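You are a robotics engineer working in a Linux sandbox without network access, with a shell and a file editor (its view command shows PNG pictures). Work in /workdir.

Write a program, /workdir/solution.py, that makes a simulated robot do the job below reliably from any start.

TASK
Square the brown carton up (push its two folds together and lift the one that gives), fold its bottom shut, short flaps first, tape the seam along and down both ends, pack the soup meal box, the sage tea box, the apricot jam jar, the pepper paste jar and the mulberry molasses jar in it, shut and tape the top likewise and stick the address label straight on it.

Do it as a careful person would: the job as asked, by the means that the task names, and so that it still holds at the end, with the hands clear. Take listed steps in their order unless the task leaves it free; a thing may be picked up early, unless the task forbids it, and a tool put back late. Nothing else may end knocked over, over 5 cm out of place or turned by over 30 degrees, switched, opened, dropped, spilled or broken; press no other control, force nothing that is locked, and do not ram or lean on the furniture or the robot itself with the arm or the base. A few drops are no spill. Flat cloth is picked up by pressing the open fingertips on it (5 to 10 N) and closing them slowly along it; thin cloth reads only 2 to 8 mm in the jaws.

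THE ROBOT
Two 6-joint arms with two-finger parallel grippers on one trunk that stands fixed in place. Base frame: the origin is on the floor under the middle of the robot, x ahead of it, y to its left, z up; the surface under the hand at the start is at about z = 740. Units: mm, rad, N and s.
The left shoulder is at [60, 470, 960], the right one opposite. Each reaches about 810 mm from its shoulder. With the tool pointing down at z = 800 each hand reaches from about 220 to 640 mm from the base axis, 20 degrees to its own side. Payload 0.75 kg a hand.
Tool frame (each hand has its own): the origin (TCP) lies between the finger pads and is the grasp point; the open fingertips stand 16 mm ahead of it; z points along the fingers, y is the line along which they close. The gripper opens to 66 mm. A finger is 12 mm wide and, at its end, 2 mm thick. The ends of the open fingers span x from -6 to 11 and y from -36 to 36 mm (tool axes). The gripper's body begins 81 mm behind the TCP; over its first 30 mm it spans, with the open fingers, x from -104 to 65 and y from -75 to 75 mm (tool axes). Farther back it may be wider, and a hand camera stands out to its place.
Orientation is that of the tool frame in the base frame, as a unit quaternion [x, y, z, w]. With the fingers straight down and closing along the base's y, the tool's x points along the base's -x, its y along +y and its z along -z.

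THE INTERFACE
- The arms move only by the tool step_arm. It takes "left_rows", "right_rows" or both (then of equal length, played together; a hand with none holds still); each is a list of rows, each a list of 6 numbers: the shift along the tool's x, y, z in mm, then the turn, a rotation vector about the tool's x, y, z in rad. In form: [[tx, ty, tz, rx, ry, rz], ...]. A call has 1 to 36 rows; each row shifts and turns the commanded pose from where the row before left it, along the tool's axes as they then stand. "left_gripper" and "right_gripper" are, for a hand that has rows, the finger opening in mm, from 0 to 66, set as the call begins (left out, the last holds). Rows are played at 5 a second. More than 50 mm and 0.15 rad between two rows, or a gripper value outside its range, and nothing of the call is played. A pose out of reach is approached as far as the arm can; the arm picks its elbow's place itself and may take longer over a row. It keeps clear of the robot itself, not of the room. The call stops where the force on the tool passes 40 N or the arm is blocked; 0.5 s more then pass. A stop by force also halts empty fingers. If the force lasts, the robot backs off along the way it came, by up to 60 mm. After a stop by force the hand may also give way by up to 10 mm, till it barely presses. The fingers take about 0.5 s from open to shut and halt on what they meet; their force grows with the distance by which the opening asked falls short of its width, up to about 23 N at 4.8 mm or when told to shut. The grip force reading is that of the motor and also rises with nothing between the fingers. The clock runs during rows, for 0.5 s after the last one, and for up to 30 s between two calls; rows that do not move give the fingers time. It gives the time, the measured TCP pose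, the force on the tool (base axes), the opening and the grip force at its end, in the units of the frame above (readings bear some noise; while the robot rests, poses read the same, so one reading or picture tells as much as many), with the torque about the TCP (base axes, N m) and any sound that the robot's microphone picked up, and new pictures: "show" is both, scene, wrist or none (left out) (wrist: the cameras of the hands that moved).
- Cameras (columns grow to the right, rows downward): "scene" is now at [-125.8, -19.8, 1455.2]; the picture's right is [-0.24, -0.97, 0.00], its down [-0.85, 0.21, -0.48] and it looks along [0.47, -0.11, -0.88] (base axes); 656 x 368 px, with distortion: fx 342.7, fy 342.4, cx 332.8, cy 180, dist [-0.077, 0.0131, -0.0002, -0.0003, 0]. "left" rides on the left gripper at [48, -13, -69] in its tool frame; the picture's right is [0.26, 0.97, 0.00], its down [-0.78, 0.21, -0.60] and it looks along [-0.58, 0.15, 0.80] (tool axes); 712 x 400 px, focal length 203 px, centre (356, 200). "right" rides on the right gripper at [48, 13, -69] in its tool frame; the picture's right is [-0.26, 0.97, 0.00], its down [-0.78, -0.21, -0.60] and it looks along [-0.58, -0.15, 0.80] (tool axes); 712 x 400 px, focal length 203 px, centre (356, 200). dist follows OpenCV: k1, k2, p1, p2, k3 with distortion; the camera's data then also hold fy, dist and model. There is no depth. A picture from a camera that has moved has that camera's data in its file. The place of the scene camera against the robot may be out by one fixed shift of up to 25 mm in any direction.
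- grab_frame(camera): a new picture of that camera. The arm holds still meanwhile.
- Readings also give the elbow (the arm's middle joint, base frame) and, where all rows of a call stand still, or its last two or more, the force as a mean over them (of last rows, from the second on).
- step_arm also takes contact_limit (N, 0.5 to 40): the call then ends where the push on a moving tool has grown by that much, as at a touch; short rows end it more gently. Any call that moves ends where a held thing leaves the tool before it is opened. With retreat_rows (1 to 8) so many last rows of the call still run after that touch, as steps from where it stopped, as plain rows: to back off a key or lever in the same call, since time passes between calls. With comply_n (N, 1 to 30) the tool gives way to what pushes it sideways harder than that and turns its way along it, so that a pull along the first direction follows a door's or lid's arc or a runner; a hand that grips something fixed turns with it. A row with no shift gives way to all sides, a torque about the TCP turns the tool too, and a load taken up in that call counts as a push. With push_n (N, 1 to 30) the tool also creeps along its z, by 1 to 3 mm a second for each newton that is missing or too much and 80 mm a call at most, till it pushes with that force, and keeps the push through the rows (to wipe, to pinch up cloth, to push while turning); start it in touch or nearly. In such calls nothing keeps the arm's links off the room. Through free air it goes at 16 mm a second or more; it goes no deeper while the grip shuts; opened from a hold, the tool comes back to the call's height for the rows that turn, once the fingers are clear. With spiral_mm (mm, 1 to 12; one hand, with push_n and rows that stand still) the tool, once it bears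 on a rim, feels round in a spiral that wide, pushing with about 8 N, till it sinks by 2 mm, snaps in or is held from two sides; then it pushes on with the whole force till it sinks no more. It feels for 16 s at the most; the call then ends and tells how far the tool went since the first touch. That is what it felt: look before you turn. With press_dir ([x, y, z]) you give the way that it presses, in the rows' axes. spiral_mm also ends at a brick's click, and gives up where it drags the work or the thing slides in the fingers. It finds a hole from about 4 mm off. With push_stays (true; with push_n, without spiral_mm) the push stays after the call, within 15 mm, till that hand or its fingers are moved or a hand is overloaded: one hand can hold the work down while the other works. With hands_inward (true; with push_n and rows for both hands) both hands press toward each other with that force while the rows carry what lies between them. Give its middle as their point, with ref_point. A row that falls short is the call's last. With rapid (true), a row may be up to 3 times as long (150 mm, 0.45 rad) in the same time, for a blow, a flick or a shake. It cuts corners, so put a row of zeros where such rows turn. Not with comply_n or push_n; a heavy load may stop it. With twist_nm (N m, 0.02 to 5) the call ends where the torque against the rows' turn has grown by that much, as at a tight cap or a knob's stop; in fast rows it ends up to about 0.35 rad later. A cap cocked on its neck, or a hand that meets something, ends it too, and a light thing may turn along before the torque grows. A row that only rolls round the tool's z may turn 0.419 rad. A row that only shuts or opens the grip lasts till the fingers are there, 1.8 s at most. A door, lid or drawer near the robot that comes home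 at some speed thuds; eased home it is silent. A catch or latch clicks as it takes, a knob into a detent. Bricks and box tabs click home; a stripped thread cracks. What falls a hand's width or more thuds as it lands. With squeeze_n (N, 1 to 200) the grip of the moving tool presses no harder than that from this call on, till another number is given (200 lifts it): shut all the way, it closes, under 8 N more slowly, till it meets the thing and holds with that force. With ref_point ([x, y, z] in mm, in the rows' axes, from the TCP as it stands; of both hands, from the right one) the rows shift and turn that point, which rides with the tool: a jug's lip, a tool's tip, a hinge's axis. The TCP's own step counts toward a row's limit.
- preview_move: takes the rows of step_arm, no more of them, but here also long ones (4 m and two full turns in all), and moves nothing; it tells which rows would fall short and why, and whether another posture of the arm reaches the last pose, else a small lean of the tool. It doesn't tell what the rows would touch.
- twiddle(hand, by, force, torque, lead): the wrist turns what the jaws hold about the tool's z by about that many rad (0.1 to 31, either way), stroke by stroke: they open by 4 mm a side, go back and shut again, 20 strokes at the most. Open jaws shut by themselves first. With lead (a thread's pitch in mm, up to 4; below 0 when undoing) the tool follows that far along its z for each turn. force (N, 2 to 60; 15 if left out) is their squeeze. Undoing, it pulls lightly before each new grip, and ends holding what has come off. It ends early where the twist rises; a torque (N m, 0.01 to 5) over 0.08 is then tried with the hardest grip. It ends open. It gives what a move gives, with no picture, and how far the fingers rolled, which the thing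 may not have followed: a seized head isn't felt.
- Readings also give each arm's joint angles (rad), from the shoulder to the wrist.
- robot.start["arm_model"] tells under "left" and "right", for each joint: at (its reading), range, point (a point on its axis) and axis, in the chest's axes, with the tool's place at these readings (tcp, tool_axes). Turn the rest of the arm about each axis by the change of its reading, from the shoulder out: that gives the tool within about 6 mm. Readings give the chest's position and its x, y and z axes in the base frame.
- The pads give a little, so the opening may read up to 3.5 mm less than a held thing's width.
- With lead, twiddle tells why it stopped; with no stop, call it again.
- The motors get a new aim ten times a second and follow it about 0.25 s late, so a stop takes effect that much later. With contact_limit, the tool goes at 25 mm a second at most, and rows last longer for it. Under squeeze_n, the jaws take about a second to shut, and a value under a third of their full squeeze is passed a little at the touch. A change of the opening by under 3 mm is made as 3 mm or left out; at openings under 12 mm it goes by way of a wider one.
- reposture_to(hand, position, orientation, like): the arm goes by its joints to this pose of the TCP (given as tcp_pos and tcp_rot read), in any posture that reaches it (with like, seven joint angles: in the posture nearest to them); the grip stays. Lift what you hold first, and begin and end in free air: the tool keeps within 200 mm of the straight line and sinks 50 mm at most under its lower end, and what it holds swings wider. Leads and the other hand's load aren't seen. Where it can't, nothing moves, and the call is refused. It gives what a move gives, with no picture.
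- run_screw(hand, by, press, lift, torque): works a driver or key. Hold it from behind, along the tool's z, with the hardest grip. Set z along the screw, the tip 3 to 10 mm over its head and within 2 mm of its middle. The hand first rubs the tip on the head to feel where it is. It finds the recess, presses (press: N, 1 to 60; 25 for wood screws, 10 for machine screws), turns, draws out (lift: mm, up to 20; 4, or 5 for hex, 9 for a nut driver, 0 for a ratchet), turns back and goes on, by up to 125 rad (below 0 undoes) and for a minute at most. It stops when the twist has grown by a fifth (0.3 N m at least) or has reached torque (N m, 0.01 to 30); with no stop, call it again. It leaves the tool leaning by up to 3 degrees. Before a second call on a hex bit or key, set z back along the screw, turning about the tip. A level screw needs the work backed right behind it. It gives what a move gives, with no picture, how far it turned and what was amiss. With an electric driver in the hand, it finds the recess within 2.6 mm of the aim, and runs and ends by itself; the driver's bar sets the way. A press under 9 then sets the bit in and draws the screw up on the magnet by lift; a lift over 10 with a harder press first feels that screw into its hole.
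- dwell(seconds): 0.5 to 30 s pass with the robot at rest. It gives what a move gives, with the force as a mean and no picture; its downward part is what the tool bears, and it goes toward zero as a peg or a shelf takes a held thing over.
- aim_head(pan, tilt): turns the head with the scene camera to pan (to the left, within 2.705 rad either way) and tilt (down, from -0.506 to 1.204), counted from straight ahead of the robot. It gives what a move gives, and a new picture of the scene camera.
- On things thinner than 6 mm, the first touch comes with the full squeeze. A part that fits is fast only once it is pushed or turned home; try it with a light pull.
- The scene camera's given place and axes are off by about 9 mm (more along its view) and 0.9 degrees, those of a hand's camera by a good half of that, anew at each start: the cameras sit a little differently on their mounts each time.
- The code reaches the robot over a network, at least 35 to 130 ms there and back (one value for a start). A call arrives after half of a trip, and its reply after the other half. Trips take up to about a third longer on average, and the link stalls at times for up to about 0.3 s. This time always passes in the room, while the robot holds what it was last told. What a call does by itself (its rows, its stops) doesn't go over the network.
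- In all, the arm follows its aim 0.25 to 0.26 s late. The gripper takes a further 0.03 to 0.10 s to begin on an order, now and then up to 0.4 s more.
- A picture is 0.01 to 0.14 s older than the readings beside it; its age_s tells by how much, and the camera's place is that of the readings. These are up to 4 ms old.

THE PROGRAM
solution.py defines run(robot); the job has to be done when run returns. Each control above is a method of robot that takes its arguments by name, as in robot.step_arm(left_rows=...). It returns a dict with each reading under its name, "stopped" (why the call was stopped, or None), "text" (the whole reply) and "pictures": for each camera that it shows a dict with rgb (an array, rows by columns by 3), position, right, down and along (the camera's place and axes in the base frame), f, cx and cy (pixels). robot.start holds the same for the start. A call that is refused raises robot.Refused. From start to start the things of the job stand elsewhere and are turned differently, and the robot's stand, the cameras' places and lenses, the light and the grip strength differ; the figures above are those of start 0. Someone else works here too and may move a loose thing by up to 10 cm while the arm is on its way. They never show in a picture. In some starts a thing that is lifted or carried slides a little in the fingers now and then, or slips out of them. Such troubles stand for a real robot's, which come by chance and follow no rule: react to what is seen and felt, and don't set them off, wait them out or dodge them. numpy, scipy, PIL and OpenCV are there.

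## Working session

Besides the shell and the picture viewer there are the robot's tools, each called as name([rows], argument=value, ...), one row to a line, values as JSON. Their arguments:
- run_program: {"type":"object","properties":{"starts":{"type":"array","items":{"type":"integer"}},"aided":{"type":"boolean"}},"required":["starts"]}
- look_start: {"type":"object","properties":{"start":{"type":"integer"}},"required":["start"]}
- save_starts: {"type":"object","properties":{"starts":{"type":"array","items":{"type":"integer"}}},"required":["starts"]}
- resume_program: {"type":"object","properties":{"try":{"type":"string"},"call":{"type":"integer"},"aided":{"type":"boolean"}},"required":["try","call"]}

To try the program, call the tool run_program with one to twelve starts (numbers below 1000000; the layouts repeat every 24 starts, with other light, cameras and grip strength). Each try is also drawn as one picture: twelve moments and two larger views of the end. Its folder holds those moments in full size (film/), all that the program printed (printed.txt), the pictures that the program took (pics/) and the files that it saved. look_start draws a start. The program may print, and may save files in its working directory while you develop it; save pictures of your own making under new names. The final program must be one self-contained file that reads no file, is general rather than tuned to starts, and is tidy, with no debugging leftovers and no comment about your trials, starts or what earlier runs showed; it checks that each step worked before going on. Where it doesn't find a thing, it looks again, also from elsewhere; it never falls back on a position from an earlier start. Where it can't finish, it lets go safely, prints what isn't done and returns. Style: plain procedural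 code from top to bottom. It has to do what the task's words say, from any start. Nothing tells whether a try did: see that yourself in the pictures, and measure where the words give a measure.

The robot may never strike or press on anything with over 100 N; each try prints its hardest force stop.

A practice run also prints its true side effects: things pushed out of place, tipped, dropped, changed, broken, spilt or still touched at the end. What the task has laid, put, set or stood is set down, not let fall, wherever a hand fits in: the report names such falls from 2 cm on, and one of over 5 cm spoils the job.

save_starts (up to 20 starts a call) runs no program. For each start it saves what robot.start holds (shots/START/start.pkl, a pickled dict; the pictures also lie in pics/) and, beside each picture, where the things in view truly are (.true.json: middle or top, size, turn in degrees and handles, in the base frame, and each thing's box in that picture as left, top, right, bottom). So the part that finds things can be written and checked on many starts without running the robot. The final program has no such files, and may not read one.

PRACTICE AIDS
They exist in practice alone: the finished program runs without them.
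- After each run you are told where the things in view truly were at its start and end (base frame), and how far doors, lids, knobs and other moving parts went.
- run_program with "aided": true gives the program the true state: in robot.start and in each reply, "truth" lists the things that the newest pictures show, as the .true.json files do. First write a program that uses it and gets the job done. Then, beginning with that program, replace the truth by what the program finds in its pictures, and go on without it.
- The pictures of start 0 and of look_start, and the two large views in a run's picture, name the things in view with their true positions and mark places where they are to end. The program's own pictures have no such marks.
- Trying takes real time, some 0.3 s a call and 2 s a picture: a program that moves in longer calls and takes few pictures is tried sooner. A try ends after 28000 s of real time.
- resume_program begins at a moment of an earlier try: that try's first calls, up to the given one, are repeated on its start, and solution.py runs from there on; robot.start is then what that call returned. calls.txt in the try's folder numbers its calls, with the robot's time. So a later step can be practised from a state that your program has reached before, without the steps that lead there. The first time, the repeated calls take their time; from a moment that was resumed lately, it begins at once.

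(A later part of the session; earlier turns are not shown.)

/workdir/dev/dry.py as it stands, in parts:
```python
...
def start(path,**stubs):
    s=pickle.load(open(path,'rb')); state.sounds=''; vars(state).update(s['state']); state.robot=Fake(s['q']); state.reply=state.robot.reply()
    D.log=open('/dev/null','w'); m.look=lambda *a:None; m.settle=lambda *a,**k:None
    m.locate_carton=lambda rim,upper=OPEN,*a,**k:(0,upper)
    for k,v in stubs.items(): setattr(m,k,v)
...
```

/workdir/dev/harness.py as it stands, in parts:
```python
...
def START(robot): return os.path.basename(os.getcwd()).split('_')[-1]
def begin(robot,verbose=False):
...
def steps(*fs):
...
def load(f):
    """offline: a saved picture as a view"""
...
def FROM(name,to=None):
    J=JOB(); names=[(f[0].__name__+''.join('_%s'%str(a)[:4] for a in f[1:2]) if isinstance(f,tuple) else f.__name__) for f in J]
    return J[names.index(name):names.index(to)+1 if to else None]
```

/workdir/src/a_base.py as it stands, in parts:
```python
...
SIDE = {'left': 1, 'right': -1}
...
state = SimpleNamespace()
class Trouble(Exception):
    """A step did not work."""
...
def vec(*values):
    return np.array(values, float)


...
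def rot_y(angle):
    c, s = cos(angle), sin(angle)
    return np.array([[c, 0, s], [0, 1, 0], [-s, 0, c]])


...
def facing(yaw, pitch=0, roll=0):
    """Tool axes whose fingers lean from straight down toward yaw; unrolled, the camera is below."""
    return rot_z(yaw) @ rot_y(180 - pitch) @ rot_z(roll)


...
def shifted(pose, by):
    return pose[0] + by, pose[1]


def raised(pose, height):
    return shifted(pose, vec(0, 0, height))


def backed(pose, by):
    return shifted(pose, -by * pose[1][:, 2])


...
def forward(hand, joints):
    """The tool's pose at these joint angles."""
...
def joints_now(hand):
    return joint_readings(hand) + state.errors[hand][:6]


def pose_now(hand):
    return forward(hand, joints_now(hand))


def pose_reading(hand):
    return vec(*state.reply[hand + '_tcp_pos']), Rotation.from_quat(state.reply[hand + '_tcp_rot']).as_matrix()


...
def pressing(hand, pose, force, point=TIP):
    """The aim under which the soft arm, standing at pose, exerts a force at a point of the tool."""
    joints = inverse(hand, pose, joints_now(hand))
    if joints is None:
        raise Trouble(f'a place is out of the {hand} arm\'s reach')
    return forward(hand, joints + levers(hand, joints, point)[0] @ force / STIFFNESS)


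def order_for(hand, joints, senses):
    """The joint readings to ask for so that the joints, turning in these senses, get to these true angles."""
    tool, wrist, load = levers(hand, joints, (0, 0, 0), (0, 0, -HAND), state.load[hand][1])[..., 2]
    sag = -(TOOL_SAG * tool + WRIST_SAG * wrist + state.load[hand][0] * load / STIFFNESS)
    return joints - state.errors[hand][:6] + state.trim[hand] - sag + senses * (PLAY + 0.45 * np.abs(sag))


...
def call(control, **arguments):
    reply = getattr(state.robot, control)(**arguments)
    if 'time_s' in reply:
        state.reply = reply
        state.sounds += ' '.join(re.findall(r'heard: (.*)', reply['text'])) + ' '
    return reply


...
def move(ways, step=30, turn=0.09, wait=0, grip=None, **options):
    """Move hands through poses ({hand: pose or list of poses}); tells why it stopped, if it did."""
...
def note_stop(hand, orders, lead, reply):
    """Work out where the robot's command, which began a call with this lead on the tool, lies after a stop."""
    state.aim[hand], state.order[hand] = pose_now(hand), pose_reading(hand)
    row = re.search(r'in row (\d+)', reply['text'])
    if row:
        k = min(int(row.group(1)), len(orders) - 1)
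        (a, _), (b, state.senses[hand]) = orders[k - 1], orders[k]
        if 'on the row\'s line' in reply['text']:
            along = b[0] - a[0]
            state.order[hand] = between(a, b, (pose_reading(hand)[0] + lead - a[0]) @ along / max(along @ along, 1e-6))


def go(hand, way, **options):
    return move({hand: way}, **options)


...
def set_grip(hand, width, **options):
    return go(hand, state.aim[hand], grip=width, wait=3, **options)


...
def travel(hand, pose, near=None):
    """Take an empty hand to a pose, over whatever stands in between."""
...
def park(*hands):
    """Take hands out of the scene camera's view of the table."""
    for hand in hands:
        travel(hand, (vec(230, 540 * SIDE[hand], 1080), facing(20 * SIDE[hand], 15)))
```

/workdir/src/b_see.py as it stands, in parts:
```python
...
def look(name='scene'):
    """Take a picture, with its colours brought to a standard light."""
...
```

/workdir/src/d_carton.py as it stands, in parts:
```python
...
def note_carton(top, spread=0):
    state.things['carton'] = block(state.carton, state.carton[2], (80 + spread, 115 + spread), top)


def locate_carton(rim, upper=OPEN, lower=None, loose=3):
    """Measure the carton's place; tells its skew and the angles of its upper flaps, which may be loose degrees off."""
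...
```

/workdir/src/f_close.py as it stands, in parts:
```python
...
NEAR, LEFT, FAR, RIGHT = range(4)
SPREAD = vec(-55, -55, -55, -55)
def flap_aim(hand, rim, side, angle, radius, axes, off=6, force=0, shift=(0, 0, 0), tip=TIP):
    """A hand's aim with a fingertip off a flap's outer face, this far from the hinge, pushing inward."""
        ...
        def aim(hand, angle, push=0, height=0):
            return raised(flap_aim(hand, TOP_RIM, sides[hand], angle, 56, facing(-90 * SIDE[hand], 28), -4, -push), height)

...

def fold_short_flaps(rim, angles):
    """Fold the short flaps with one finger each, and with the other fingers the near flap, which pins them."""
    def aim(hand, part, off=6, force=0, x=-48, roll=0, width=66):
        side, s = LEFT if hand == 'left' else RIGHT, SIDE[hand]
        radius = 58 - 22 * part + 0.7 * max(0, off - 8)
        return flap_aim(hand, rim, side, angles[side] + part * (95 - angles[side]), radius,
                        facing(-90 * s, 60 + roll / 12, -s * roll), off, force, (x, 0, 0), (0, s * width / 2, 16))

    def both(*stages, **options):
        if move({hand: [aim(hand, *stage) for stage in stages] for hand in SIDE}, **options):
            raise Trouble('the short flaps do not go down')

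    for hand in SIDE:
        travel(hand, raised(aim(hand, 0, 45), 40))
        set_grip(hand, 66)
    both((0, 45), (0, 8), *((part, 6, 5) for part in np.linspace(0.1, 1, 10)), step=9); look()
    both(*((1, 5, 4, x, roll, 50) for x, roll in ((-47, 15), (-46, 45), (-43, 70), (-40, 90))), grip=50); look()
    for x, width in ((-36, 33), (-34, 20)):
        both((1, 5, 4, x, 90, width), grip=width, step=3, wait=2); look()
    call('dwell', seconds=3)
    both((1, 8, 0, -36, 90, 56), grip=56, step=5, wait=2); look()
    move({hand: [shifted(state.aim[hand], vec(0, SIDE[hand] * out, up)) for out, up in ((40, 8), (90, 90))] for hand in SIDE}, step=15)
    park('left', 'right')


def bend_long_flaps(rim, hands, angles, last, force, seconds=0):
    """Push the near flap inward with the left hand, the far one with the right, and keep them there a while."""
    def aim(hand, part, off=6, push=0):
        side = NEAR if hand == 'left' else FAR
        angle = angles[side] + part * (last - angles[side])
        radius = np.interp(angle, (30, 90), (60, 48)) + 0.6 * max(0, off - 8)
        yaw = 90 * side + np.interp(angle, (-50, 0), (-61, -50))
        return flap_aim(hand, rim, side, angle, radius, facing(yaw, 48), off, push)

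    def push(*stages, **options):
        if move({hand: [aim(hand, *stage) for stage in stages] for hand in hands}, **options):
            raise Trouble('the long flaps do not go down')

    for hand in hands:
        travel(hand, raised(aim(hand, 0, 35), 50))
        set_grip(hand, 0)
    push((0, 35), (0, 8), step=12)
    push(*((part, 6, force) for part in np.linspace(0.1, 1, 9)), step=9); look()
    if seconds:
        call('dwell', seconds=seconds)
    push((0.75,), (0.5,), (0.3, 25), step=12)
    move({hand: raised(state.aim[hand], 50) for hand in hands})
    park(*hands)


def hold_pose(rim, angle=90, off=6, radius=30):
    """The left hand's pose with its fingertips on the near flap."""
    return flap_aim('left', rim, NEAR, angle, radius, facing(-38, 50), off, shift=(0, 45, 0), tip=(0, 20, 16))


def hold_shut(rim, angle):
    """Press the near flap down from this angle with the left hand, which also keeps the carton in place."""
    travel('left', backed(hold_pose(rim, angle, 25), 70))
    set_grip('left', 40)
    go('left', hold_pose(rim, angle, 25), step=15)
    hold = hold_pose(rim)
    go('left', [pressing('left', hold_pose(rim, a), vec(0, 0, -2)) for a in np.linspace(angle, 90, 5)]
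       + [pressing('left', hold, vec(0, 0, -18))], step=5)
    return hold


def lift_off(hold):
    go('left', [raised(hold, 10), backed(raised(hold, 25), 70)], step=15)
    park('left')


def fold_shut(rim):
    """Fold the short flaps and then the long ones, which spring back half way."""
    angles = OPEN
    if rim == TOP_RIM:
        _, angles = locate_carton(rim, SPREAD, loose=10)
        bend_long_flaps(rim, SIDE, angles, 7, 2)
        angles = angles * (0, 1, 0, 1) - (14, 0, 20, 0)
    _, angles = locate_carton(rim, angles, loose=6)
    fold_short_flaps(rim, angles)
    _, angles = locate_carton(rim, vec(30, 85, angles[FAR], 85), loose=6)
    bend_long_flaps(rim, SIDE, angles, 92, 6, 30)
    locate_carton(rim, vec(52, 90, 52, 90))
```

resume_program(try="118_start4", call=91, aided=true)

```text
start 4: the program ran to its end; ended at 331 s after 87 calls; force stops 0; side effects: none; picture: runs/119_start4/film.png
truly, at the start (base frame, mm): brown carton middle [344.0, -171.0, 742.0], turned -62.0 degrees; soup meal box middle [406.0, 44.0, 754.0], turned -85.0 degrees; brown carton inside top [305.0, -193.0, 818.0], turned -62.0 degrees; sage tea box middle [533.0, 246.0, 753.0], turned -175.0 degrees; apricot jam jar middle [290.0, 29.0, 770.0], turned -85.0 degrees; pepper paste jar middle [372.0, 189.0, 770.0], turned -111.0 degrees; mulberry molasses jar middle [348.0, 314.0, 770.0], turned -172.0 degrees; address label middle [520.0, 62.0, 815.0], turned -112.0 degrees; brown carton left wall middle [328.0, -140.0, 748.0], turned to 2.0 degrees (shut 90.0, open 0.0); brown carton left top flap middle [403.0, -100.0, 748.0], turned to 0.0 degrees (shut 90.0, open 0.0); brown carton front top flap middle [423.0, -129.0, 742.0], turned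 to 0.0 degrees (shut 90.0, open 0.0); brown carton left bottom flap middle [253.0, -181.0, 748.0], turned to 0.0 degrees (shut 90.0, open 0.0); brown carton front bottom flap middle [266.0, -213.0, 742.0], turned to 0.0 degrees (shut 90.0, open 0.0); brown carton back wall middle [415.0, -304.0, 751.0], turned to 178.0 degrees (shut 90.0, open 0.0); brown carton back top flap middle [493.0, -262.0, 751.0], turned to 0.0 degrees (shut 90.0, open 0.0); label feeder middle [544.0, 53.0, 777.0], turned -112.0 degrees
truly, at the end (base frame, mm): brown carton middle [229.0, -201.0, 866.0], turned -84.0 degrees; soup meal box middle [557.0, 345.0, 754.0], turned -60.0 degrees; sage tea box middle [533.0, 246.0, 753.0], turned -175.0 degrees; apricot jam jar middle [299.0, 216.0, 770.0], turned -100.0 degrees; pepper paste jar middle [439.0, 344.0, 770.0], turned -96.0 degrees; mulberry molasses jar middle [348.0, 314.0, 770.0], turned -172.0 degrees; address label middle [520.0, 62.0, 815.0], turned -112.0 degrees; brown carton right bottom flap middle [315.0, -270.0, 916.0], turned to 85.1 degrees (shut 90.0, open 0.0); brown carton right wall middle [317.0, -308.0, 866.0], turned to 87.5 degrees (shut 90.0, open 0.0); brown carton front bottom flap middle [258.0, -198.0, 941.0], turned to 50.9 degrees (shut 90.0, open 0.0); red tape gun middle [414.0, -506.0, 769.0], turned 10.0 degrees; brown carton right top flap middle [318.0, -308.0, 781.0], turned to -0.1 degrees (shut 90.0, open 0.0); brown carton back bottom flap middle [381.0, -192.0, 955.0], turned to 1.3 degrees (shut 90.0, open 0.0); brown carton back wall middle [382.0, -192.0, 866.0], turned to 92.5 degrees (shut 90.0, open 0.0)
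truly, parts that move: brown carton left wall turns from 90 (shut) to 0 (open) degrees: 2 at the start, 2 to 135.1 on the way, 87.5 at the end; brown carton left top flap turns from 90 (shut) to 0 (open) degrees: 0 at the start, 0 to 0 on the way, 0 at the end; brown carton front top flap turns from 90 (shut) to 0 (open) degrees: 0 at the start, -1.2 to 19.1 on the way, 8.7 at the end; brown carton left bottom flap turns from 90 (shut) to 0 (open) degrees: 0 at the start, 0 to 109.9 on the way, 88.7 at the end; brown carton front bottom flap turns from 90 (shut) to 0 (open) degrees: 0 at the start, -1.5 to 90.3 on the way, 50.9 at the end; brown carton back wall turns from 90 (shut) to 0 (open) degrees: 178 at the start, 45 to 178 on the way, 92.5 at the end; brown carton back top flap turns from 90 (shut) to 0 (open) degrees: 0 at the start, -9.7 to 1.6 on the way, -0.5 at the end; brown carton back bottom flap turns from 90 (shut) to 0 (open) degrees: 0 at the start, -16.2 to 5.9 on the way, 1.3 at the end
```

```bash
cd /workdir && ./lg 119 | cut -c1-200
```

```text
#97 touch_down l[306 -107 788] F[1 -1 2] w0 lag [-5 -1 -1]
#101 touch_down l[309 -102 777] F[-5 11 1] w0 lag [-2 4 -3]
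#102 touch_down l[310 -104 767] F[1 -3 2] w0 STOP 8 touch [0 0 0]
#105 touch_down r[435 -348 790] F[1 -1 2] w0 lag [-1 0 0]
#106 touch_down r[436 -348 779] F[1 -1 2] w0 lag [-1 1 0]
#107 touch_down r[435 -348 768] F[0 -1 0] w0 STOP 6 touch [0 0 0]
#108 drag_flat_carton l[319 -30 766] F[2 -4 0] w0 r[317 -308 769] F[5 1 1] w0 lag [0 -10 15] [8 2 7]
#109 drag_flat_carton l[317 -35 842] F[0 0 -4] w0 r[321 -308 844] F[-1 0 -4] w0 lag [-2 -5 6] [4 1 4]
#112 look
#115 touch_down l[309 25 771] F[-3 4 4] w0 lag [-1 0 -1]
#116 touch_down l[309 23 762] F[-2 4 4] w0 lag [-1 -2 0]
#117 touch_down l[308 22 754] F[-1 1 1] w0 STOP 5 touch [0 0 0]
#120 touch_down r[341 -405 778] F[-4 0 2] w66 lag [-1 0 0]
#121 touch_down r[345 -405 769] F[-2 0 2] w66 lag [3 0 0]
#122 touch_down r[342 -405 757] F[-1 1 1] w66 STOP 6 touch [0 0 0]
#123 push l[313 -28 756] F[-3 12 6] w0 r[341 -386 851] F[2 -3 -2] w66 lag [9 8 0] [5 -7 3]
span 352.4717013550023 => C[327, -149, 742] y-86 t0
#125 push l[313 -40 753] F[0 2 4] w0 r[331 -276 908] F[-4 -3 17] w66 lag [1 2 0] [9 5 16]
#126 square_up l[308 51 864] F[3 -5 -4] w0 lag [-1 0 1]
#128 push r[329 -181 866] F[-9 -12 26] w66 lag [5 0 17]
#129 square_up
#130 push r[328 -254 904] F[4 3 -1] w66 lag [0 1 2]
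#131 nudge r[328 -274 954] F[-1 0 -3] w66 lag [0 1 2]
 share 0.88
 carton [331. -171. 4.] skew -0 [-0. -0. 0. -3.] cerr [2.6 2.8 0.9]
== square_up: call 133
#136 stand_up r[249 -183 897] F[-1 -4 3] w66 lag [0 0 0]
#137 stand_up r[251 -183 910] F[1 -1 -4] w3 lag [1 0 1] => C[320, -172, 745] y-88 t3 bB-16
#139 stand_up r[426 -192 1003] F[-6 -4 -2] w2 lag [1 -1 1] => C[269, -173, 921] y-90 t89 bB-6
#141 stand_up r[425 -192 951] F[7 4 1] w2 lag [2 -1 2] => C[270, -174, 869] y-90 t89 bB-2
#144 stand_up r[427 -207 1039] F[2 0 -2] w66 lag [0 -1 0]
== stand_bottom_up: call 145 => C[271, -176, 866] y-90 t90 bB-2
 share 0.82
 carton [349. -182. 1.] skew -6 [3. -3. -3. -1.] cerr [1.3 -6.3 0.9]
#151 both l[269 -92 920] F[1 -2 8] w66 r[269 -273 924] F[1 2 7] w66 lag [3 -2 9] [2 2 4] => C[269, -182, 866] y-89 t90 bB-5 fT1 lB109 rB100
#153 both l[308 -103 947] F[-4 4 6] w49 r[311 -265 945] F[-4 0 3] w50 lag [0 -3 13] [2 0 4] => C[265, -182, 866] y-89 t90 bB-5 fB45 fT3 lB89 rB89
#155 both l[308 -101 938] F[0 -3 8] w33 r[314 -266 939] F[-4 0 7] w33 lag [-3 -5 13] [1 3 6] => C[269, -182, 866] y-89 t90 bB-5 fB55 lB89 rB87
#157 both l[308 -100 935] F[-1 -3 8] w23 r[315 -266 934] F[-5 2 6] w22 lag [-5 -7 16] [0 4 7] => C[268, -182, 866] y-88 t90 bB-5 fB64 lB89 rB86
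#159 fold_short_flaps
#160 both l[311 -104 952] F[0 2 -3] w56 r[317 -261 954] F[2 -1 -4] w56 lag [-1 0 1] [2 1 4] => C[273, -183, 866] y-89 t90 bB-5 fB38 lB88 rB82
#162 fold_short_flaps l[311 -13 1039] F[4 -5 -2] w56 r[313 -351 1042] F[0 2 -4] w56 lag [-1 0 -1] [-2 1 1]
 share 0.89
 carton [351. -181. 1.] skew -3 [34. 85. -7. 85.] cerr [-1.1 -1.8 1.2]
#170 push l[294 -172 981] F[0 -1 2] w0 r[452 -189 985] F[10 2 -1] w0 lag [1 1 0] [1 -1 -1]
#171 push l[310 -176 933] F[3 -6 12] w0 r[401 -200 953] F[9 -4 37] w0 lag [-1 -7 21] [15 -7 29] => C[238, -201, 863] y-85 t89 bB5 fB89 fT17 lB89 rB89
#173 bend_long_flaps
#174 push l[301 -172 987] F[0 0 -4] w0 r[431 -188 1003] F[-7 -1 -1] w0 lag [-1 1 -1] [-1 1 1]
#175 bend_long_flaps l[301 -173 1039] F[-3 12 -4] w0 r[432 -188 1053] F[0 1 -2] w0 lag [-1 0 1] [0 1 1]
 share 0.55
 carton [315. -195. 1.] skew 1 [52. 90. 53. 90.] cerr [10.1 -2.4 -5. ]
== fold_shut: call 178
```

```bash
cd /workdir && python3 - <<'E'
p='src/f_close.py'; s=open(p).read()
a=s.index('def bend_long_flaps'); b=s.index('def hold_pose')
s=s[:a]+'''def long_aim(hand, rim, angle, off=6, force=0):
    """The left hand's aim on the near flap, or the right hand's on the far one."""
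    side = NEAR if hand == 'left' else FAR
    radius = np.interp(angle, (30, 90), (60, 48)) + 0.6 * max(0, off - 8)
    return flap_aim(hand, rim, side, angle, radius, facing(90 * side + np.interp(angle, (-50, 0), (-61, -50)), 48), off, force)


def reach_long_flap(hand, rim, angle):
    travel(hand, raised(long_aim(hand, rim, angle, 35), 50))
    set_grip(hand, 0)
    go(hand, [long_aim(hand, rim, angle, off) for off in (35, 8)], step=12)


def bend_long_flaps(rim, angles, last, force, seconds=0):
    """Push long flaps inward from these angles ({hand: angle}), and keep them there a while."""
    def push(*stages, **options):
        if move({hand: [long_aim(hand, rim, first + part * (last - first), *rest) for part, *rest in stages]
                 for hand, first in angles.items()}, **options):
            raise Trouble('the long flaps do not go down')

    push(*((part, 6, force) for part in np.linspace(0.1, 1, 9)), step=9); look()
    if seconds:
        call('dwell', seconds=seconds)
    push((0.75,), (0.5,), (0.3, 25), step=12)
    move({hand: raised(state.aim[hand], 50) for hand in angles})
    park(*angles)


'''+s[b:]
a=s.index('def fold_shut')
s=s[:a]+'''def fold_shut(rim):
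    """Fold the short flaps and then the long ones, which spring back half way."""
    angles = OPEN
    if rim == TOP_RIM:
        _, angles = locate_carton(rim, SPREAD, loose=10)
        reach_long_flap('left', rim, angles[NEAR])
        reach_long_flap('right', rim, angles[FAR])
        bend_long_flaps(rim, {'left': angles[NEAR], 'right': angles[FAR]}, 7, 2)
        angles = angles * (0, 1, 0, 1) - (14, 0, 20, 0)
    _, angles = locate_carton(rim, angles, loose=6)
    fold_short_flaps(rim, angles)
    _, angles = locate_carton(rim, vec(32, 85, angles[FAR], 85), loose=6)
    reach_long_flap('right', rim, angles[FAR])
    hold = hold_shut(rim, angles[NEAR]); look()
    bend_long_flaps(rim, {'right': angles[FAR]}, 92, 6, 30)
    lift_off(hold)
    locate_carton(rim, vec(52, 90, 52, 90))
'''
open(p,'w').write(s)
E
cat > solution.py <<'E'
import sys; sys.path.insert(0,'/workdir/dev')
from harness import *
def run(robot):
    begin(robot); state.table_left=400
    steps(*{'start4':FROM('fold_shut_917'),'start3':FROM('square_up','fold_shut_917'),'start1':FROM('fold_shut_917','fold_shut_917'),'start0':FROM('fold_shut_841','tape_841')}[START(robot)])
E
./ck 119
```

```text
s/119_start4 square_up 132 | stand_bottom_up 145 | fold_shut 177
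```

resume_program(try="118_start1", call=159, aided=true)

```text
start 1: the program ran to its end; ended at 401 s after 59 calls; force stops 0; side effects: none; picture: runs/120_start1/film.png
truly, at the start (base frame, mm): brown carton middle [395.0, -125.0, 742.0], turned -90.0 degrees; soup meal box middle [389.0, 46.0, 754.0], turned 100.0 degrees; brown carton inside top [350.0, -125.0, 818.0], turned -90.0 degrees; sage tea box middle [405.0, 160.0, 753.0], turned -90.0 degrees; apricot jam jar middle [375.0, 254.0, 770.0], turned 74.0 degrees; pepper paste jar middle [564.0, -27.0, 770.0], turned -94.0 degrees; mulberry molasses jar middle [284.0, 251.0, 770.0], turned -175.0 degrees; address label middle [520.0, 85.0, 815.0], turned -90.0 degrees; brown carton left wall middle [395.0, -90.0, 748.0], turned to 2.0 degrees (shut 90.0, open 0.0); brown carton left bottom flap middle [310.0, -90.0, 748.0], turned to 0.0 degrees (shut 90.0, open 0.0); brown carton left top flap middle [480.0, -90.0, 748.0], turned to 0.0 degrees (shut 90.0, open 0.0); brown carton front bottom flap middle [306.0, -125.0, 742.0], turned to 0.0 degrees (shut 90.0, open 0.0); brown carton front top flap middle [484.0, -125.0, 742.0], turned to 0.0 degrees (shut 90.0, open 0.0); brown carton back wall middle [395.0, -275.0, 751.0], turned to 178.0 degrees (shut 90.0, open 0.0); brown carton back bottom flap middle [306.0, -275.0, 751.0], turned to 0.0 degrees (shut 90.0, open 0.0); brown carton back top flap middle [484.0, -275.0, 751.0], turned to 0.0 degrees (shut 90.0, open 0.0)
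truly, at the end (base frame, mm): brown carton middle [356.0, -227.0, 866.0], turned -123.0 degrees; soup meal box middle [506.0, 344.0, 754.0], turned 60.0 degrees; brown carton inside top [420.0, -269.0, 911.0], turned -123.0 degrees; sage tea box middle [306.0, 344.0, 753.0], turned 180.0 degrees; apricot jam jar middle [375.0, 254.0, 770.0], turned 74.0 degrees; pepper paste jar middle [566.0, 229.0, 770.0], turned -33.0 degrees; mulberry molasses jar middle [284.0, 251.0, 770.0], turned -175.0 degrees; address label middle [520.0, 85.0, 815.0], turned -90.0 degrees; brown carton right bottom flap middle [380.0, -332.0, 919.0], turned to 81.6 degrees (shut 90.0, open 0.0); brown carton right wall middle [358.0, -364.0, 866.0], turned to 88.8 degrees (shut 90.0, open 0.0); brown carton front bottom flap middle [370.0, -236.0, 951.0], turned to 26.9 degrees (shut 90.0, open 0.0); brown carton back bottom flap middle [482.0, -313.0, 955.0], turned to 1.1 degrees (shut 90.0, open 0.0); brown carton right top flap middle [358.0, -363.0, 782.0], turned to 0.1 degrees (shut 90.0, open 0.0); red tape gun middle [414.0, -506.0, 769.0], turned 10.0 degrees; brown carton back wall middle [483.0, -313.0, 866.0], turned to 91.2 degrees (shut 90.0, open 0.0); brown carton left bottom flap middle [459.0, -208.0, 916.0], turned to 86.0 degrees (shut 90.0, open 0.0)
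truly, parts that move: brown carton left wall turns from 90 (shut) to 0 (open) degrees: 2 at the start, 2 to 135.1 on the way, 88.8 at the end; brown carton left bottom flap turns from 90 (shut) to 0 (open) degrees: 0 at the start, 0 to 107 on the way, 86 at the end; brown carton left top flap turns from 90 (shut) to 0 (open) degrees: 0 at the start, 0 to 0 on the way, -0 at the end; brown carton front bottom flap turns from 90 (shut) to 0 (open) degrees: 0 at the start, -1.4 to 58.3 on the way, 26.9 at the end; brown carton front top flap turns from 90 (shut) to 0 (open) degrees: 0 at the start, -1.7 to 9.4 on the way, 1.2 at the end; brown carton back wall turns from 90 (shut) to 0 (open) degrees: 178 at the start, 45 to 178 on the way, 91.2 at the end; brown carton back bottom flap turns from 90 (shut) to 0 (open) degrees: 0 at the start, -16.5 to 1.3 on the way, 1.1 at the end; brown carton back top flap turns from 90 (shut) to 0 (open) degrees: 0 at the start, 0 to 2.4 on the way, 1.6 at the end
#169 fold_short_flaps.both l[307 -97 940] F[-1  2  0] w32 r[ 308 -261  940] F[-1  0  0] w34 STOP stopped in row 4 (right hand): the held thing left the tool; the comma
FAILED fold_shut Trouble('the carton is not as it should be') [('fold_shut', 129), ('_loc', 128), ('locate_carton', 58)]
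```

resume_program(try="111_start0", call=504, aided=true)

```text
start 0: the program ran to its end; ended at 995 s after 45 calls; force stops 1, the hardest at 43 N; side effects: pc carton back is still touched; pc carton front top is still touched; picture: runs/121_start0/film.png
truly, at the start (base frame, mm): brown carton middle [395.0, -225.0, 742.0], turned -90.0 degrees; soup meal box middle [424.0, 32.0, 754.0], turned -46.0 degrees; brown carton inside top [350.0, -225.0, 818.0], turned -90.0 degrees; sage tea box middle [385.0, 181.0, 753.0], turned 118.0 degrees; apricot jam jar middle [268.0, 204.0, 770.0], turned 156.0 degrees; pepper paste jar middle [531.0, 94.0, 770.0], turned 77.0 degrees; mulberry molasses jar middle [290.0, 120.0, 770.0], turned -90.0 degrees; address label middle [520.0, -15.0, 815.0], turned -90.0 degrees; brown carton left bottom flap middle [310.0, -190.0, 748.0], turned to 0.0 degrees (shut 90.0, open 0.0); brown carton left wall middle [395.0, -190.0, 748.0], turned to 2.0 degrees (shut 90.0, open 0.0); brown carton front bottom flap middle [306.0, -225.0, 742.0], turned to 0.0 degrees (shut 90.0, open 0.0); brown carton left top flap middle [480.0, -190.0, 748.0], turned to 0.0 degrees (shut 90.0, open 0.0); brown carton front top flap middle [484.0, -225.0, 742.0], turned to 0.0 degrees (shut 90.0, open 0.0); label feeder middle [546.0, -15.0, 777.0], turned -90.0 degrees; brown carton back bottom flap middle [306.0, -375.0, 751.0], turned to 0.0 degrees (shut 90.0, open 0.0); brown carton back wall middle [395.0, -375.0, 751.0], turned to 178.0 degrees (shut 90.0, open 0.0)
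truly, at the end (base frame, mm): brown carton middle [424.0, -203.0, 792.0], turned -99.0 degrees; soup meal box middle [341.0, -255.0, 761.0], turned -9.0 degrees; sage tea box middle [340.0, -259.0, 788.0], turned -5.0 degrees; apricot jam jar middle [359.0, -108.0, 778.0], turned -142.0 degrees; pepper paste jar middle [389.0, -180.0, 776.0], turned 160.0 degrees; address label middle [520.0, -15.0, 815.0], turned -90.0 degrees; brown carton front top flap middle [413.0, -201.0, 880.0], turned to 16.4 degrees (shut 90.0, open 0.0); brown carton back wall middle [272.0, -179.0, 792.0], turned to 90.1 degrees (shut 90.0, open 0.0); brown carton back top flap middle [282.0, -181.0, 880.0], turned to 15.3 degrees (shut 90.0, open 0.0); brown carton left top flap middle [359.0, -118.0, 846.0], turned to 80.2 degrees (shut 90.0, open 0.0); brown carton right top flap middle [336.0, -264.0, 846.0], turned to 80.1 degrees (shut 90.0, open 0.0); label feeder middle [546.0, -15.0, 777.0], turned -90.0 degrees; leaflet middle [769.0, -300.0, 873.0], turned -90.0 degrees; red tape gun middle [414.0, -604.0, 769.0], turned 10.0 degrees
truly, parts that move: brown carton left bottom flap turns from 90 (shut) to 0 (open) degrees: 0 at the start, 0 to 89.9 on the way, 89.7 at the end; brown carton left wall turns from 90 (shut) to 0 (open) degrees: 2 at the start, 2 to 89.9 on the way, 89.9 at the end; brown carton front bottom flap turns from 90 (shut) to 0 (open) degrees: 0 at the start, 0 to 90.2 on the way, 90 at the end; brown carton left top flap turns from 90 (shut) to 0 (open) degrees: 0 at the start, -105.5 to 106.2 on the way, 80.2 at the end; brown carton front top flap turns from 90 (shut) to 0 (open) degrees: 0 at the start, -102.3 to 16.4 on the way, 16.4 at the end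; brown carton back bottom flap turns from 90 (shut) to 0 (open) degrees: 0 at the start, 0 to 90.1 on the way, 90 at the end; brown carton back wall turns from 90 (shut) to 0 (open) degrees: 178 at the start, 90.1 to 178 on the way, 90.1 at the end; brown carton right top flap turns from 90 (shut) to 0 (open) degrees: -0 at the start, -105 to 106.5 on the way, 80.1 at the end
#549 bend_long_flaps.push r[ 419 -207  909] F[1 0 0] w0 STOP stopped in row 17 (right hand): the force on the tool passed its limit
FAILED fold_shut Trouble('the long flaps do not go down') [('fold_shut', 127), ('bend_long_flaps', 84), ('push', 82)]
```

```bash
cd /workdir && ./lg 120 | cut -c1-200 | tail -14; ./lg 121 | cut -c1-200
```

```text
#200 views_from_elsewhere C[356, -227, 866] y-123 t90 fB26 lB86 rB81 => C[356, -227, 866] y-123 t90 fB26 lB86 rB81
 share 0.27
#202 views_from_elsewhere C[356, -227, 866] y-123 t90 fB26 lB86 rB81 => C[356, -227, 866] y-123 t90 fB26 lB86 rB81
 share 0.29
#204 views_from_elsewhere C[356, -227, 866] y-123 t90 fB26 lB86 rB81 => C[356, -227, 866] y-123 t90 fB26 lB86 rB81
 share 0.27
#207 look => C[356, -227, 866] y-123 t90 fB26 lB86 rB81
 share 0.09
#211 look => C[356, -227, 866] y-123 t90 fB26 lB86 rB81
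 share 0.09
#215 look => C[356, -227, 866] y-123 t90 bT1 fB26 rB81
 share 0.30
FAILED fold_shut Trouble('the carton is not as it should be') [('fold_shut', 129), ('_loc', 128), ('locate_carton', 58)]
== failed: call 217 => C[356, -227, 866] y-123 t90 fB26 lB86 rB81
#506 look C[421, -183, 792] y-90 t90 bT-48 rT-52
 share 0.94
 carton [346. -184. -0.] skew 1 [-48. -54. -48. -50.] cerr ?
#509 reach_long_flap l[204 -174 889] F[-3 8 0] w0 lag [-10 -1 2]
#512 reach_long_flap r[485 -194 890] F[11 3 0] w0 lag [6 0 5]
#513 push l[259 -176 912] F[-5 10 1] w0 r[429 -192 911] F[10 4 0] w0 lag [-15 -5 0] [2 -2 0] => C[422, -183, 792] y-90 t90 bB90 fB90 fT6 lB89 lT-53 rB89 rT-52
#515 push l[204 -175 899] F[2 -12 -2] w0 r[487 -193 900] F[-10 -2 1] w0 lag [-1 -1 0] [-1 1 2]
#516 bend_long_flaps l[204 -174 950] F[0 1 -4] w0 r[487 -193 950] F[-1 0 -3] w0 lag [-1 0 1] [-1 0 2]
 share 0.97
 carton [346. -184. 0.] skew 0 [-15. -54. -18. -49.] cerr ?
#524 both l[263 -95 845] F[1 -3 6] w66 r[264 -273 848] F[0 2 7] w66 lag [0 -6 10] [0 2 3] => C[422, -183, 792] y-90 t90 bB90 bT-17 fB90 lB89 lT106 rB89 rT106
#526 both l[311 -101 871] F[-3 6 9] w49 r[310 -265 872] F[-2 -1 12] w48 lag [6 -2 14] [5 0 6] => C[422, -183, 792] y-90 t90 bB90 bT45 fB90 fT-13 lB89 lT88 rB89 rT89
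#528 both l[310 -101 865] F[0 -1 8] w32 r[308 -267 865] F[-6 2 13] w32 lag [1 -5 15] [0 2 7] => C[422, -183, 792] y-90 t90 bB90 bT55 fB90 fT-13 lB89 lT88 rB89 rT88
#530 both l[310 -99 860] F[1 -3 10] w22 r[309 -268 860] F[-7 1 15] w21 lag [0 -6 16] [-1 4 8] => C[422, -183, 792] y-90 t90 bB90 bT65 fB90 fT-13 lB89 lT88 rB89 rT88
#532 fold_short_flaps
#533 both l[310 -104 876] F[-1 3 -2] w55 r[310 -262 877] F[4 0 -2] w56 lag [0 0 2] [-1 1 2] => C[422, -183, 792] y-90 t90 bB90 bT40 fB90 fT-13 lB89 lT86 rB89 rT87
#535 fold_short_flaps l[309 -13 965] F[4 -6 -3] w55 r[312 -355 964] F[-1 0 -4] w56 lag [-1 1 1] [1 -1 0]
 share 0.99
 carton [346. -184. 0.] skew 0 [23. 85. -19. 85.] cerr ?
#541 reach_long_flap r[458 -194 906] F[10 3 -1] w0 lag [1 -1 -1]
#546 hold_shut l[234 -148 887] F[-1 10 1] w40 lag [-1 0 -1]
#547 hold_shut l[256 -140 821] F[-2 -3 10] w39 lag [-15 -11 14] => C[433, -186, 792] y-93 t90 bB90 bT16 fB90 fT-8 lB89 lT79 rB89 rT81
#549 push r[419 -207 909] F[1 0 0] w0 STOP 17 (right hand): the force on the tool passed its limit lag [0 0 0]
FAILED fold_shut Trouble('the long flaps do not go down') [('fold_shut', 127), ('bend_long_flaps', 84), ('push', 82)]
== failed: call 549 => C[424, -203, 792] y-99 t90 bB90 bT15 fB90 fT16 lB89 lT80 rB89 rT80
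```

```bash
cd /workdir && ./lg 120 | cut -c1-220 | head -16; ls runs/120*/im | head -20 | tr '\n' ' '
```

```text
#160 look C[274, -176, 866] y-91 t90 bB-2
 share 0.88
 carton [348. -180. -1.] skew -3 [-0. 3. -2. -2.] cerr [-2.3 -3.6 0.3]
#165 both l[270 -87 922] F[0 -2 7] w66 r[264 -268 923] F[1 2 7] w66 lag [3 -2 11] [2 2 4] => C[272, -177, 866] y-90 t90 bB-5 fT2 lB107 rB101
#167 both l[307 -99 947] F[-4 6 7] w49 r[306 -260 946] F[-4 0 6] w49 lag [-1 -3 13] [1 1 5] => C[273, -177, 866] y-90 t90 bB-5 fB42 fT1 lB89 rB89
#169 both l[307 -97 940] F[-1 2 0] w32 r[308 -261 940] F[-1 0 0] w34 STOP 4 (right hand): the held thing left the tool; the comma
#170 both l[308 -97 938] F[-1 -2 2] w31 r[309 -261 939] F[1 1 7] w31 lag [-4 -5 13] [0 3 6] lag [-4 -5 13] [0 3 6] => C[278, -177, 866] y-91 t90 bB-5 bT2 fB51 fT-1 lB88 rB86
#172 both l[311 -95 937] F[-1 0 3] w23 r[311 -262 937] F[-3 2 5] w23 lag [-3 -5 18] [0 5 10] => C[278, -177, 869] y-91 t91 bB-5 bT2 fB58 lB89 rB86
#174 fold_short_flaps
#175 both l[315 -101 963] F[0 0 -4] w56 r[311 -258 956] F[0 -2 -3] w56 lag [2 -1 13] [0 0 5] => C[283, -178, 866] y-91 t90 bB-5 bT2 fB32 lB86 rB82
#177 fold_short_flaps l[311 -9 1053] F[4 -6 0] w56 r[311 -348 1044] F[0 1 -3] w56 lag [-1 0 13] [0 0 3]
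 share 0.88
 carton [353. -186. 2.] skew -2 [33. 85. -7. 85.] cerr [-4.8 -1.2 1.3]
#183 reach_long_flap r[453 -193 986] F[11 4 0] w0 lag [0 -1 0]
#188 hold_shut l[247 -153 965] F[-2 11 -1] w40 lag [0 1 -1]
#189 hold_shut l[263 -142 879] F[-3 -1 3] w40 lag [-14 -4 0] => C[291, -186, 866] y-91 t90 fB28 lB86 rB82
160s.pkl 160s.png 166s.pkl 166s.png 168s.pkl 168s.png 171s.pkl 171s.png 173s.pkl 173s.png 176s.pkl 176s.png 180s.pkl 180s.png 190s.pkl 190s.png 192s.pkl 192s.png 199s.pkl 199s.png 
```

```bash
cd /workdir && grep -rhoi "the held thing left[^\"]*" runs/*/printed.txt runs/*/calls.txt runs/*/log.txt 2>/dev/null | sort | uniq -c | sort -rn | cut -c1-400 | head -5; python3 - <<'E'
import pickle,glob
seen=set()
for f in glob.glob('/workdir/runs/1[012]*/im/*.pkl')+glob.glob('/workdir/runs/09*/im/*.pkl'):
    t=pickle.load(open(f,'rb'))['read'].get('text','')
    for l in t.split('\n'):
        if 'stopped' in l:
            import re
            k=re.sub(r'[\d.]+','N',l)
            if k not in seen: seen.add(k); print(l[:500])
E
sed -n 165,175p runs/120*/calls.txt | cut -c1-200
```

```text
      4 the held thing left the tool; the comma
      4 the held thing left the tool; the comm
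      1 the held thing left the tool; the commanded pose is now the measured one C[289, -197, 866] y-93 t90 backB=-2 backwall=91 frontB=44 leftB=92 leftT=-1 leftwall=88 rightB=92 rightwall=88
      1 the held thing left the tool; the commanded pose is now the measured one C[284, -195, 866] y-90 t90 backwall=91 frontB=-1 leftB=137 leftT=-1 leftwall=88 rightB=135 rightwall=88
      1 the held thing left the tool; the commanded pose is now the measured one C[283, -195, 866] y-90 t90 backwall=92 frontB=-1 leftB=124 leftT=-1 leftwall=87 rightB=124 rightwall=87
stopped in row 18 (right hand): the force on the tool passed its limit at 40 N (the readings are from after the stop); the commanded pose is now the measured one
stopped in row 5 (left hand): the force on the tool changed by as much as was asked; the commanded pose now lies on the row's line, as far along as the tool got
stopped in row 29 (left hand): the force on the tool passed its limit at 40 N (the readings are from after the stop); the commanded pose is now the measured one
165 287.8 s step_arm
166 287.9 s grab_frame
167 292.2 s step_arm
168 292.3 s grab_frame
169 293.9 s step_arm
170 296.4 s step_arm
171 296.6 s grab_frame
172 298.7 s step_arm
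173 298.8 s grab_frame
174 302.5 s dwell
175 304.9 s step_arm
```

```bash
cd /workdir && python3 - <<'E'
p='src/f_close.py'; s=open(p).read()
a=s.index('def fold_short_flaps'); b=s.index('def long_aim')
s=s[:a]+'''def fold_short_flaps(rim, angles):
    """Fold the short flaps with one finger each and pin them with the near flap; the left hand then holds that shut."""
    def aim(hand, part, off=6, force=0, x=-48, roll=0, width=66):
        side, s = LEFT if hand == 'left' else RIGHT, SIDE[hand]
        radius = 58 - 22 * part + 0.7 * max(0, off - 8)
        return flap_aim(hand, rim, side, angles[side] + part * (95 - angles[side]), radius,
                        facing(-90 * s, 60 + roll / 12, -s * roll), off, force, (x, 0, 0), (0, s * width / 2, 16))

    def both(*stages, **options):
        if move({hand: [aim(hand, *stage) for stage in stages] for hand in SIDE}, **options):
            raise Trouble('the short flaps do not go down')

    def withdraw(hand):
        go(hand, aim(hand, 1, 7, 0, -34, 90, 36), grip=36, step=5, wait=2)
        go(hand, [shifted(state.aim[hand], vec(0, SIDE[hand] * out, up)) for out, up in ((50, 6), (100, 90))], step=12)

    for hand in SIDE:
        travel(hand, raised(aim(hand, 0, 45), 40))
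        set_grip(hand, 66)
    both((0, 45), (0, 8), *((part, 6, 5) for part in np.linspace(0.1, 1, 10)), step=9); look()
    both(*((1, 5, 4, x, roll, 50) for x, roll in ((-47, 15), (-46, 45), (-43, 70), (-40, 90))), grip=50); look()
    for x, width in ((-36, 33), (-34, 22)):
        both((1, 5, 4, x, 90, width), grip=width, step=3, wait=2); look()
    withdraw('left'); look()
    reach_near_flap(rim, 62)
    press_near_flap(rim, 62, 62, 4); look()
    withdraw('right'); look()
    return press_near_flap(rim, 62)


'''+s[b:]
a=s.index('def hold_shut'); b=s.index('def lift_off')
s=s[:a]+'''def reach_near_flap(rim, angle):
    travel('left', backed(hold_pose(rim, angle, 25), 70))
    set_grip('left', 40)
    go('left', hold_pose(rim, angle, 25), step=15)


def press_near_flap(rim, first, last=90, force=18):
    """Press the near flap down with the left hand, which also keeps the carton in place; tells the hand's pose."""
    hold = hold_pose(rim, last)
    go('left', [pressing('left', hold_pose(rim, angle), vec(0, 0, -2)) for angle in np.linspace(first, last, 5)]
       + [pressing('left', hold, vec(0, 0, -force))], step=5)
    return hold


def hold_shut(rim, angle):
    reach_near_flap(rim, angle)
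    return press_near_flap(rim, angle)


'''+s[b:]
a=s.index('    fold_short_flaps(rim, angles)\n    _, angles')
s=s[:a]+'''    hold = fold_short_flaps(rim, angles); look()
    reach_long_flap('right', rim, angles[FAR])
    bend_long_flaps(rim, {'right': angles[FAR]}, 92, 6, 30)
    lift_off(hold)
    locate_carton(rim, vec(52, 90, 52, 90))
'''
s=s.replace('''    return flap_aim(hand, rim, side, angle, radius, facing(90 * side + np.interp(angle, (-50, 0), (-61, -50)), 48), off, force)
''','''    askew = np.interp(angle, (-50, 0), (-61, -50)) - np.interp(state.carton[0], (345, 410), (0, 18)) * (side == FAR)
    return flap_aim(hand, rim, side, angle, radius, facing(90 * side + askew, 48), off, force)
''')
open(p,'w').write(s)
p='src/a_base.py'; s=open(p).read()
s=s.replace('''    state.aim[hand], state.order[hand] = pose_now(hand), pose_reading(hand)
    row =''','''    state.aim[hand], state.order[hand] = pose_now(hand), forward(hand, order_for(hand, joints_now(hand), 0))
    row =''')
open(p,'w').write(s)
E
cat > tmp/d6.py <<'E'
import sys; sys.path.insert(0,'/workdir/dev')
from dry import *
import itertools
ck=lambda run,k:sorted(glob.glob('/workdir/runs/%s*/st/*.pkl'%run))[k]
for x,y,yaw in ((340,-185,0),(372,-192,5),(408,-192,-5),(408,-178,5)):
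  for rim in (BOTTOM_RIM,TOP_RIM):
    start(ck('118_start1',6),print=lambda *a:None)
    state.carton=vec(x,y,yaw); note_carton(rim+77); state.gun=(vec(-10,0,0),rot_y(17-90))
    for n in ['leaflet','label','tape gun']+(list(GOODS) if rim==TOP_RIM else []): del state.things[n]
    print(x,y,yaw,rim,end=' '); run((fold_shut,rim))
E
python3 tmp/d6.py | cut -c1-300
```

```text
340 -185 0 917 27 calls fold_shut left reach 548 room 0.45 clear 46 stand@[ 241 -151  881] | fold_shut right reach 570 room 0.32 clear 67 stand@[ 256 -378  902]
340 -185 0 841 42 calls fold_shut left reach 551 room 0.34 clear -16 stand@[165 -96 819] | fold_shut right reach 551 room 0.21 clear 9 stand@[ 208 -307  844]
372 -192 5 917 26 calls fold_shut left reach 575 room 0.33 clear 54 stand@[ 251 -164  889] | fold_shut right reach 592 room 0.26 clear 71 stand@[ 271 -395  902]
372 -192 5 841 40 calls fold_shut left reach 577 room 0.24 clear -10 stand@[ 190 -119  816] | fold_shut right reach 575 room 0.30 clear 34 stand@[ 231 -377  869]
408 -192 -5 917 29 calls fold_shut left reach 556 room 0.41 clear 56 stand@[239 -92 891] | fold_shut right reach 570 room 0.54 clear 73 stand@[ 273 -372  908]
408 -192 -5 841 42 calls fold_shut left reach 563 room 0.30 clear 22 stand@[222 -74 833] | fold_shut right reach 550 room 0.32 clear 37 stand@[ 237 -471  864]
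408 -178 5 917 28 calls fold_shut left reach 569 room 0.36 clear 56 stand@[ 226 -110  891] | fold_shut right reach 602 room 0.32 clear 86 stand@[ 286 -311  918]
408 -178 5 841 40 calls fold_shut left reach 572 room 0.26 clear 7 stand@[207 -94 833] | fold_shut right reach 586 room 0.25 clear 64 stand@[ 264 -362  888]
```

resume_program(try="118_start1", call=159, aided=true)

```text
start 1: the program ran to its end; ended at 382 s after 46 calls; force stops 0; side effects: none; picture: runs/122_start1/film.png
truly, at the start (base frame, mm): brown carton middle [395.0, -125.0, 742.0], turned -90.0 degrees; soup meal box middle [389.0, 46.0, 754.0], turned 100.0 degrees; brown carton inside top [350.0, -125.0, 818.0], turned -90.0 degrees; sage tea box middle [405.0, 160.0, 753.0], turned -90.0 degrees; apricot jam jar middle [375.0, 254.0, 770.0], turned 74.0 degrees; pepper paste jar middle [564.0, -27.0, 770.0], turned -94.0 degrees; mulberry molasses jar middle [284.0, 251.0, 770.0], turned -175.0 degrees; address label middle [520.0, 85.0, 815.0], turned -90.0 degrees; brown carton left wall middle [395.0, -90.0, 748.0], turned to 2.0 degrees (shut 90.0, open 0.0); brown carton left bottom flap middle [310.0, -90.0, 748.0], turned to 0.0 degrees (shut 90.0, open 0.0); brown carton left top flap middle [480.0, -90.0, 748.0], turned to 0.0 degrees (shut 90.0, open 0.0); brown carton front bottom flap middle [306.0, -125.0, 742.0], turned to 0.0 degrees (shut 90.0, open 0.0); brown carton front top flap middle [484.0, -125.0, 742.0], turned to 0.0 degrees (shut 90.0, open 0.0); brown carton back wall middle [395.0, -275.0, 751.0], turned to 178.0 degrees (shut 90.0, open 0.0); brown carton back bottom flap middle [306.0, -275.0, 751.0], turned to 0.0 degrees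 (shut 90.0, open 0.0); brown carton back top flap middle [484.0, -275.0, 751.0], turned to 0.0 degrees (shut 90.0, open 0.0)
truly, at the end (base frame, mm): brown carton middle [313.0, -215.0, 866.0], turned -126.0 degrees; soup meal box middle [506.0, 344.0, 754.0], turned 60.0 degrees; sage tea box middle [306.0, 344.0, 753.0], turned 180.0 degrees; apricot jam jar middle [375.0, 254.0, 770.0], turned 74.0 degrees; pepper paste jar middle [566.0, 229.0, 770.0], turned -33.0 degrees; mulberry molasses jar middle [284.0, 251.0, 770.0], turned -175.0 degrees; address label middle [520.0, 85.0, 815.0], turned -90.0 degrees; brown carton right bottom flap middle [331.0, -319.0, 917.0], turned to 84.4 degrees (shut 90.0, open 0.0); brown carton right wall middle [309.0, -350.0, 866.0], turned to 90.2 degrees (shut 90.0, open 0.0); brown carton back bottom flap middle [439.0, -306.0, 955.0], turned to -2.4 degrees (shut 90.0, open 0.0); brown carton front bottom flap middle [327.0, -225.0, 951.0], turned to 27.1 degrees (shut 90.0, open 0.0); brown carton right top flap middle [309.0, -350.0, 782.0], turned to 0.3 degrees (shut 90.0, open 0.0); red tape gun middle [414.0, -506.0, 769.0], turned 10.0 degrees; brown carton back wall middle [437.0, -305.0, 866.0], turned to 89.8 degrees (shut 90.0, open 0.0); brown carton left bottom flap middle [419.0, -200.0, 918.0], turned to 83.3 degrees (shut 90.0, open 0.0); brown carton back top flap middle [436.0, -304.0, 778.0], turned to 1.6 degrees (shut 90.0, open 0.0)
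truly, parts that move: brown carton left wall turns from 90 (shut) to 0 (open) degrees: 2 at the start, 2 to 90.3 on the way, 90.2 at the end; brown carton left bottom flap turns from 90 (shut) to 0 (open) degrees: 0 at the start, 0 to 107.3 on the way, 83.3 at the end; brown carton left top flap turns from 90 (shut) to 0 (open) degrees: 0 at the start, -0.3 to 0.3 on the way, -0.3 at the end; brown carton front bottom flap turns from 90 (shut) to 0 (open) degrees: 0 at the start, -1.4 to 61.3 on the way, 27.1 at the end; brown carton front top flap turns from 90 (shut) to 0 (open) degrees: 0 at the start, -2.7 to 12.8 on the way, 1.2 at the end; brown carton back wall turns from 90 (shut) to 0 (open) degrees: 178 at the start, 89.7 to 178 on the way, 89.8 at the end; brown carton back bottom flap turns from 90 (shut) to 0 (open) degrees: 0 at the start, -5.1 to 0.9 on the way, -2.4 at the end; brown carton back top flap turns from 90 (shut) to 0 (open) degrees: 0 at the start, 0 to 4 on the way, 1.6 at the end
#169 fold_short_flaps.both l[309 -97 940] F[-2  2  1] w32 r[ 307 -260  940] F[-1  0  0] w32 STOP stopped in row 5 (left hand): the held thing left the tool; the comman
```

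resume_program(try="111_start0", call=504, aided=true)

```text
start 0: the program ran to its end; ended at 1158 s after 104 calls; force stops 0; side effects: none; picture: runs/123_start0/film.png
truly, at the start (base frame, mm): brown carton middle [395.0, -225.0, 742.0], turned -90.0 degrees; soup meal box middle [424.0, 32.0, 754.0], turned -46.0 degrees; brown carton inside top [350.0, -225.0, 818.0], turned -90.0 degrees; sage tea box middle [385.0, 181.0, 753.0], turned 118.0 degrees; apricot jam jar middle [268.0, 204.0, 770.0], turned 156.0 degrees; pepper paste jar middle [531.0, 94.0, 770.0], turned 77.0 degrees; mulberry molasses jar middle [290.0, 120.0, 770.0], turned -90.0 degrees; address label middle [520.0, -15.0, 815.0], turned -90.0 degrees; brown carton left bottom flap middle [310.0, -190.0, 748.0], turned to 0.0 degrees (shut 90.0, open 0.0); brown carton left wall middle [395.0, -190.0, 748.0], turned to 2.0 degrees (shut 90.0, open 0.0); brown carton front bottom flap middle [306.0, -225.0, 742.0], turned to 0.0 degrees (shut 90.0, open 0.0); brown carton left top flap middle [480.0, -190.0, 748.0], turned to 0.0 degrees (shut 90.0, open 0.0); brown carton front top flap middle [484.0, -225.0, 742.0], turned to 0.0 degrees (shut 90.0, open 0.0); label feeder middle [546.0, -15.0, 777.0], turned -90.0 degrees; brown carton back bottom flap middle [306.0, -375.0, 751.0], turned to 0.0 degrees (shut 90.0, open 0.0); brown carton back wall middle [395.0, -375.0, 751.0], turned to 178.0 degrees (shut 90.0, open 0.0)
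truly, at the end (base frame, mm): brown carton middle [425.0, -182.0, 792.0], turned -89.0 degrees; address label middle [520.0, -15.0, 815.0], turned -90.0 degrees; red tape gun middle [419.0, -605.0, 769.0], turned 8.0 degrees; brown carton right top flap middle [349.0, -258.0, 839.0], turned to 90.0 degrees (shut 90.0, open 0.0); brown carton right wall middle [350.0, -296.0, 792.0], turned to 89.6 degrees (shut 90.0, open 0.0); brown carton back top flap middle [310.0, -185.0, 843.0], turned to 90.3 degrees (shut 90.0, open 0.0)
truly, parts that move: brown carton left bottom flap turns from 90 (shut) to 0 (open) degrees: 0 at the start, 0 to 89.7 on the way, 89.7 at the end; brown carton left wall turns from 90 (shut) to 0 (open) degrees: 2 at the start, 2 to 89.6 on the way, 89.6 at the end; brown carton front bottom flap turns from 90 (shut) to 0 (open) degrees: 0 at the start, 0 to 90.1 on the way, 90 at the end; brown carton left top flap turns from 90 (shut) to 0 (open) degrees: 0 at the start, -53 to 107.4 on the way, 90 at the end; brown carton front top flap turns from 90 (shut) to 0 (open) degrees: 0 at the start, -51.5 to 90.3 on the way, 90.3 at the end; brown carton back bottom flap turns from 90 (shut) to 0 (open) degrees: 0 at the start, 0 to 90.1 on the way, 90 at the end; brown carton back wall turns from 90 (shut) to 0 (open) degrees: 178 at the start, 90.4 to 178 on the way, 90.4 at the end; brown carton right top flap turns from 90 (shut) to 0 (open) degrees: -52.6 at the start, -52.6 to 107.6 on the way, 90 at the end
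#530 fold_short_flaps.both l[ 311 -100  860] F[-1  3  1] w22 r[ 309 -268  860] F[-1  1  0] w21 STOP stopped in row 4 (right hand): the held thing left the tool; the comma
```

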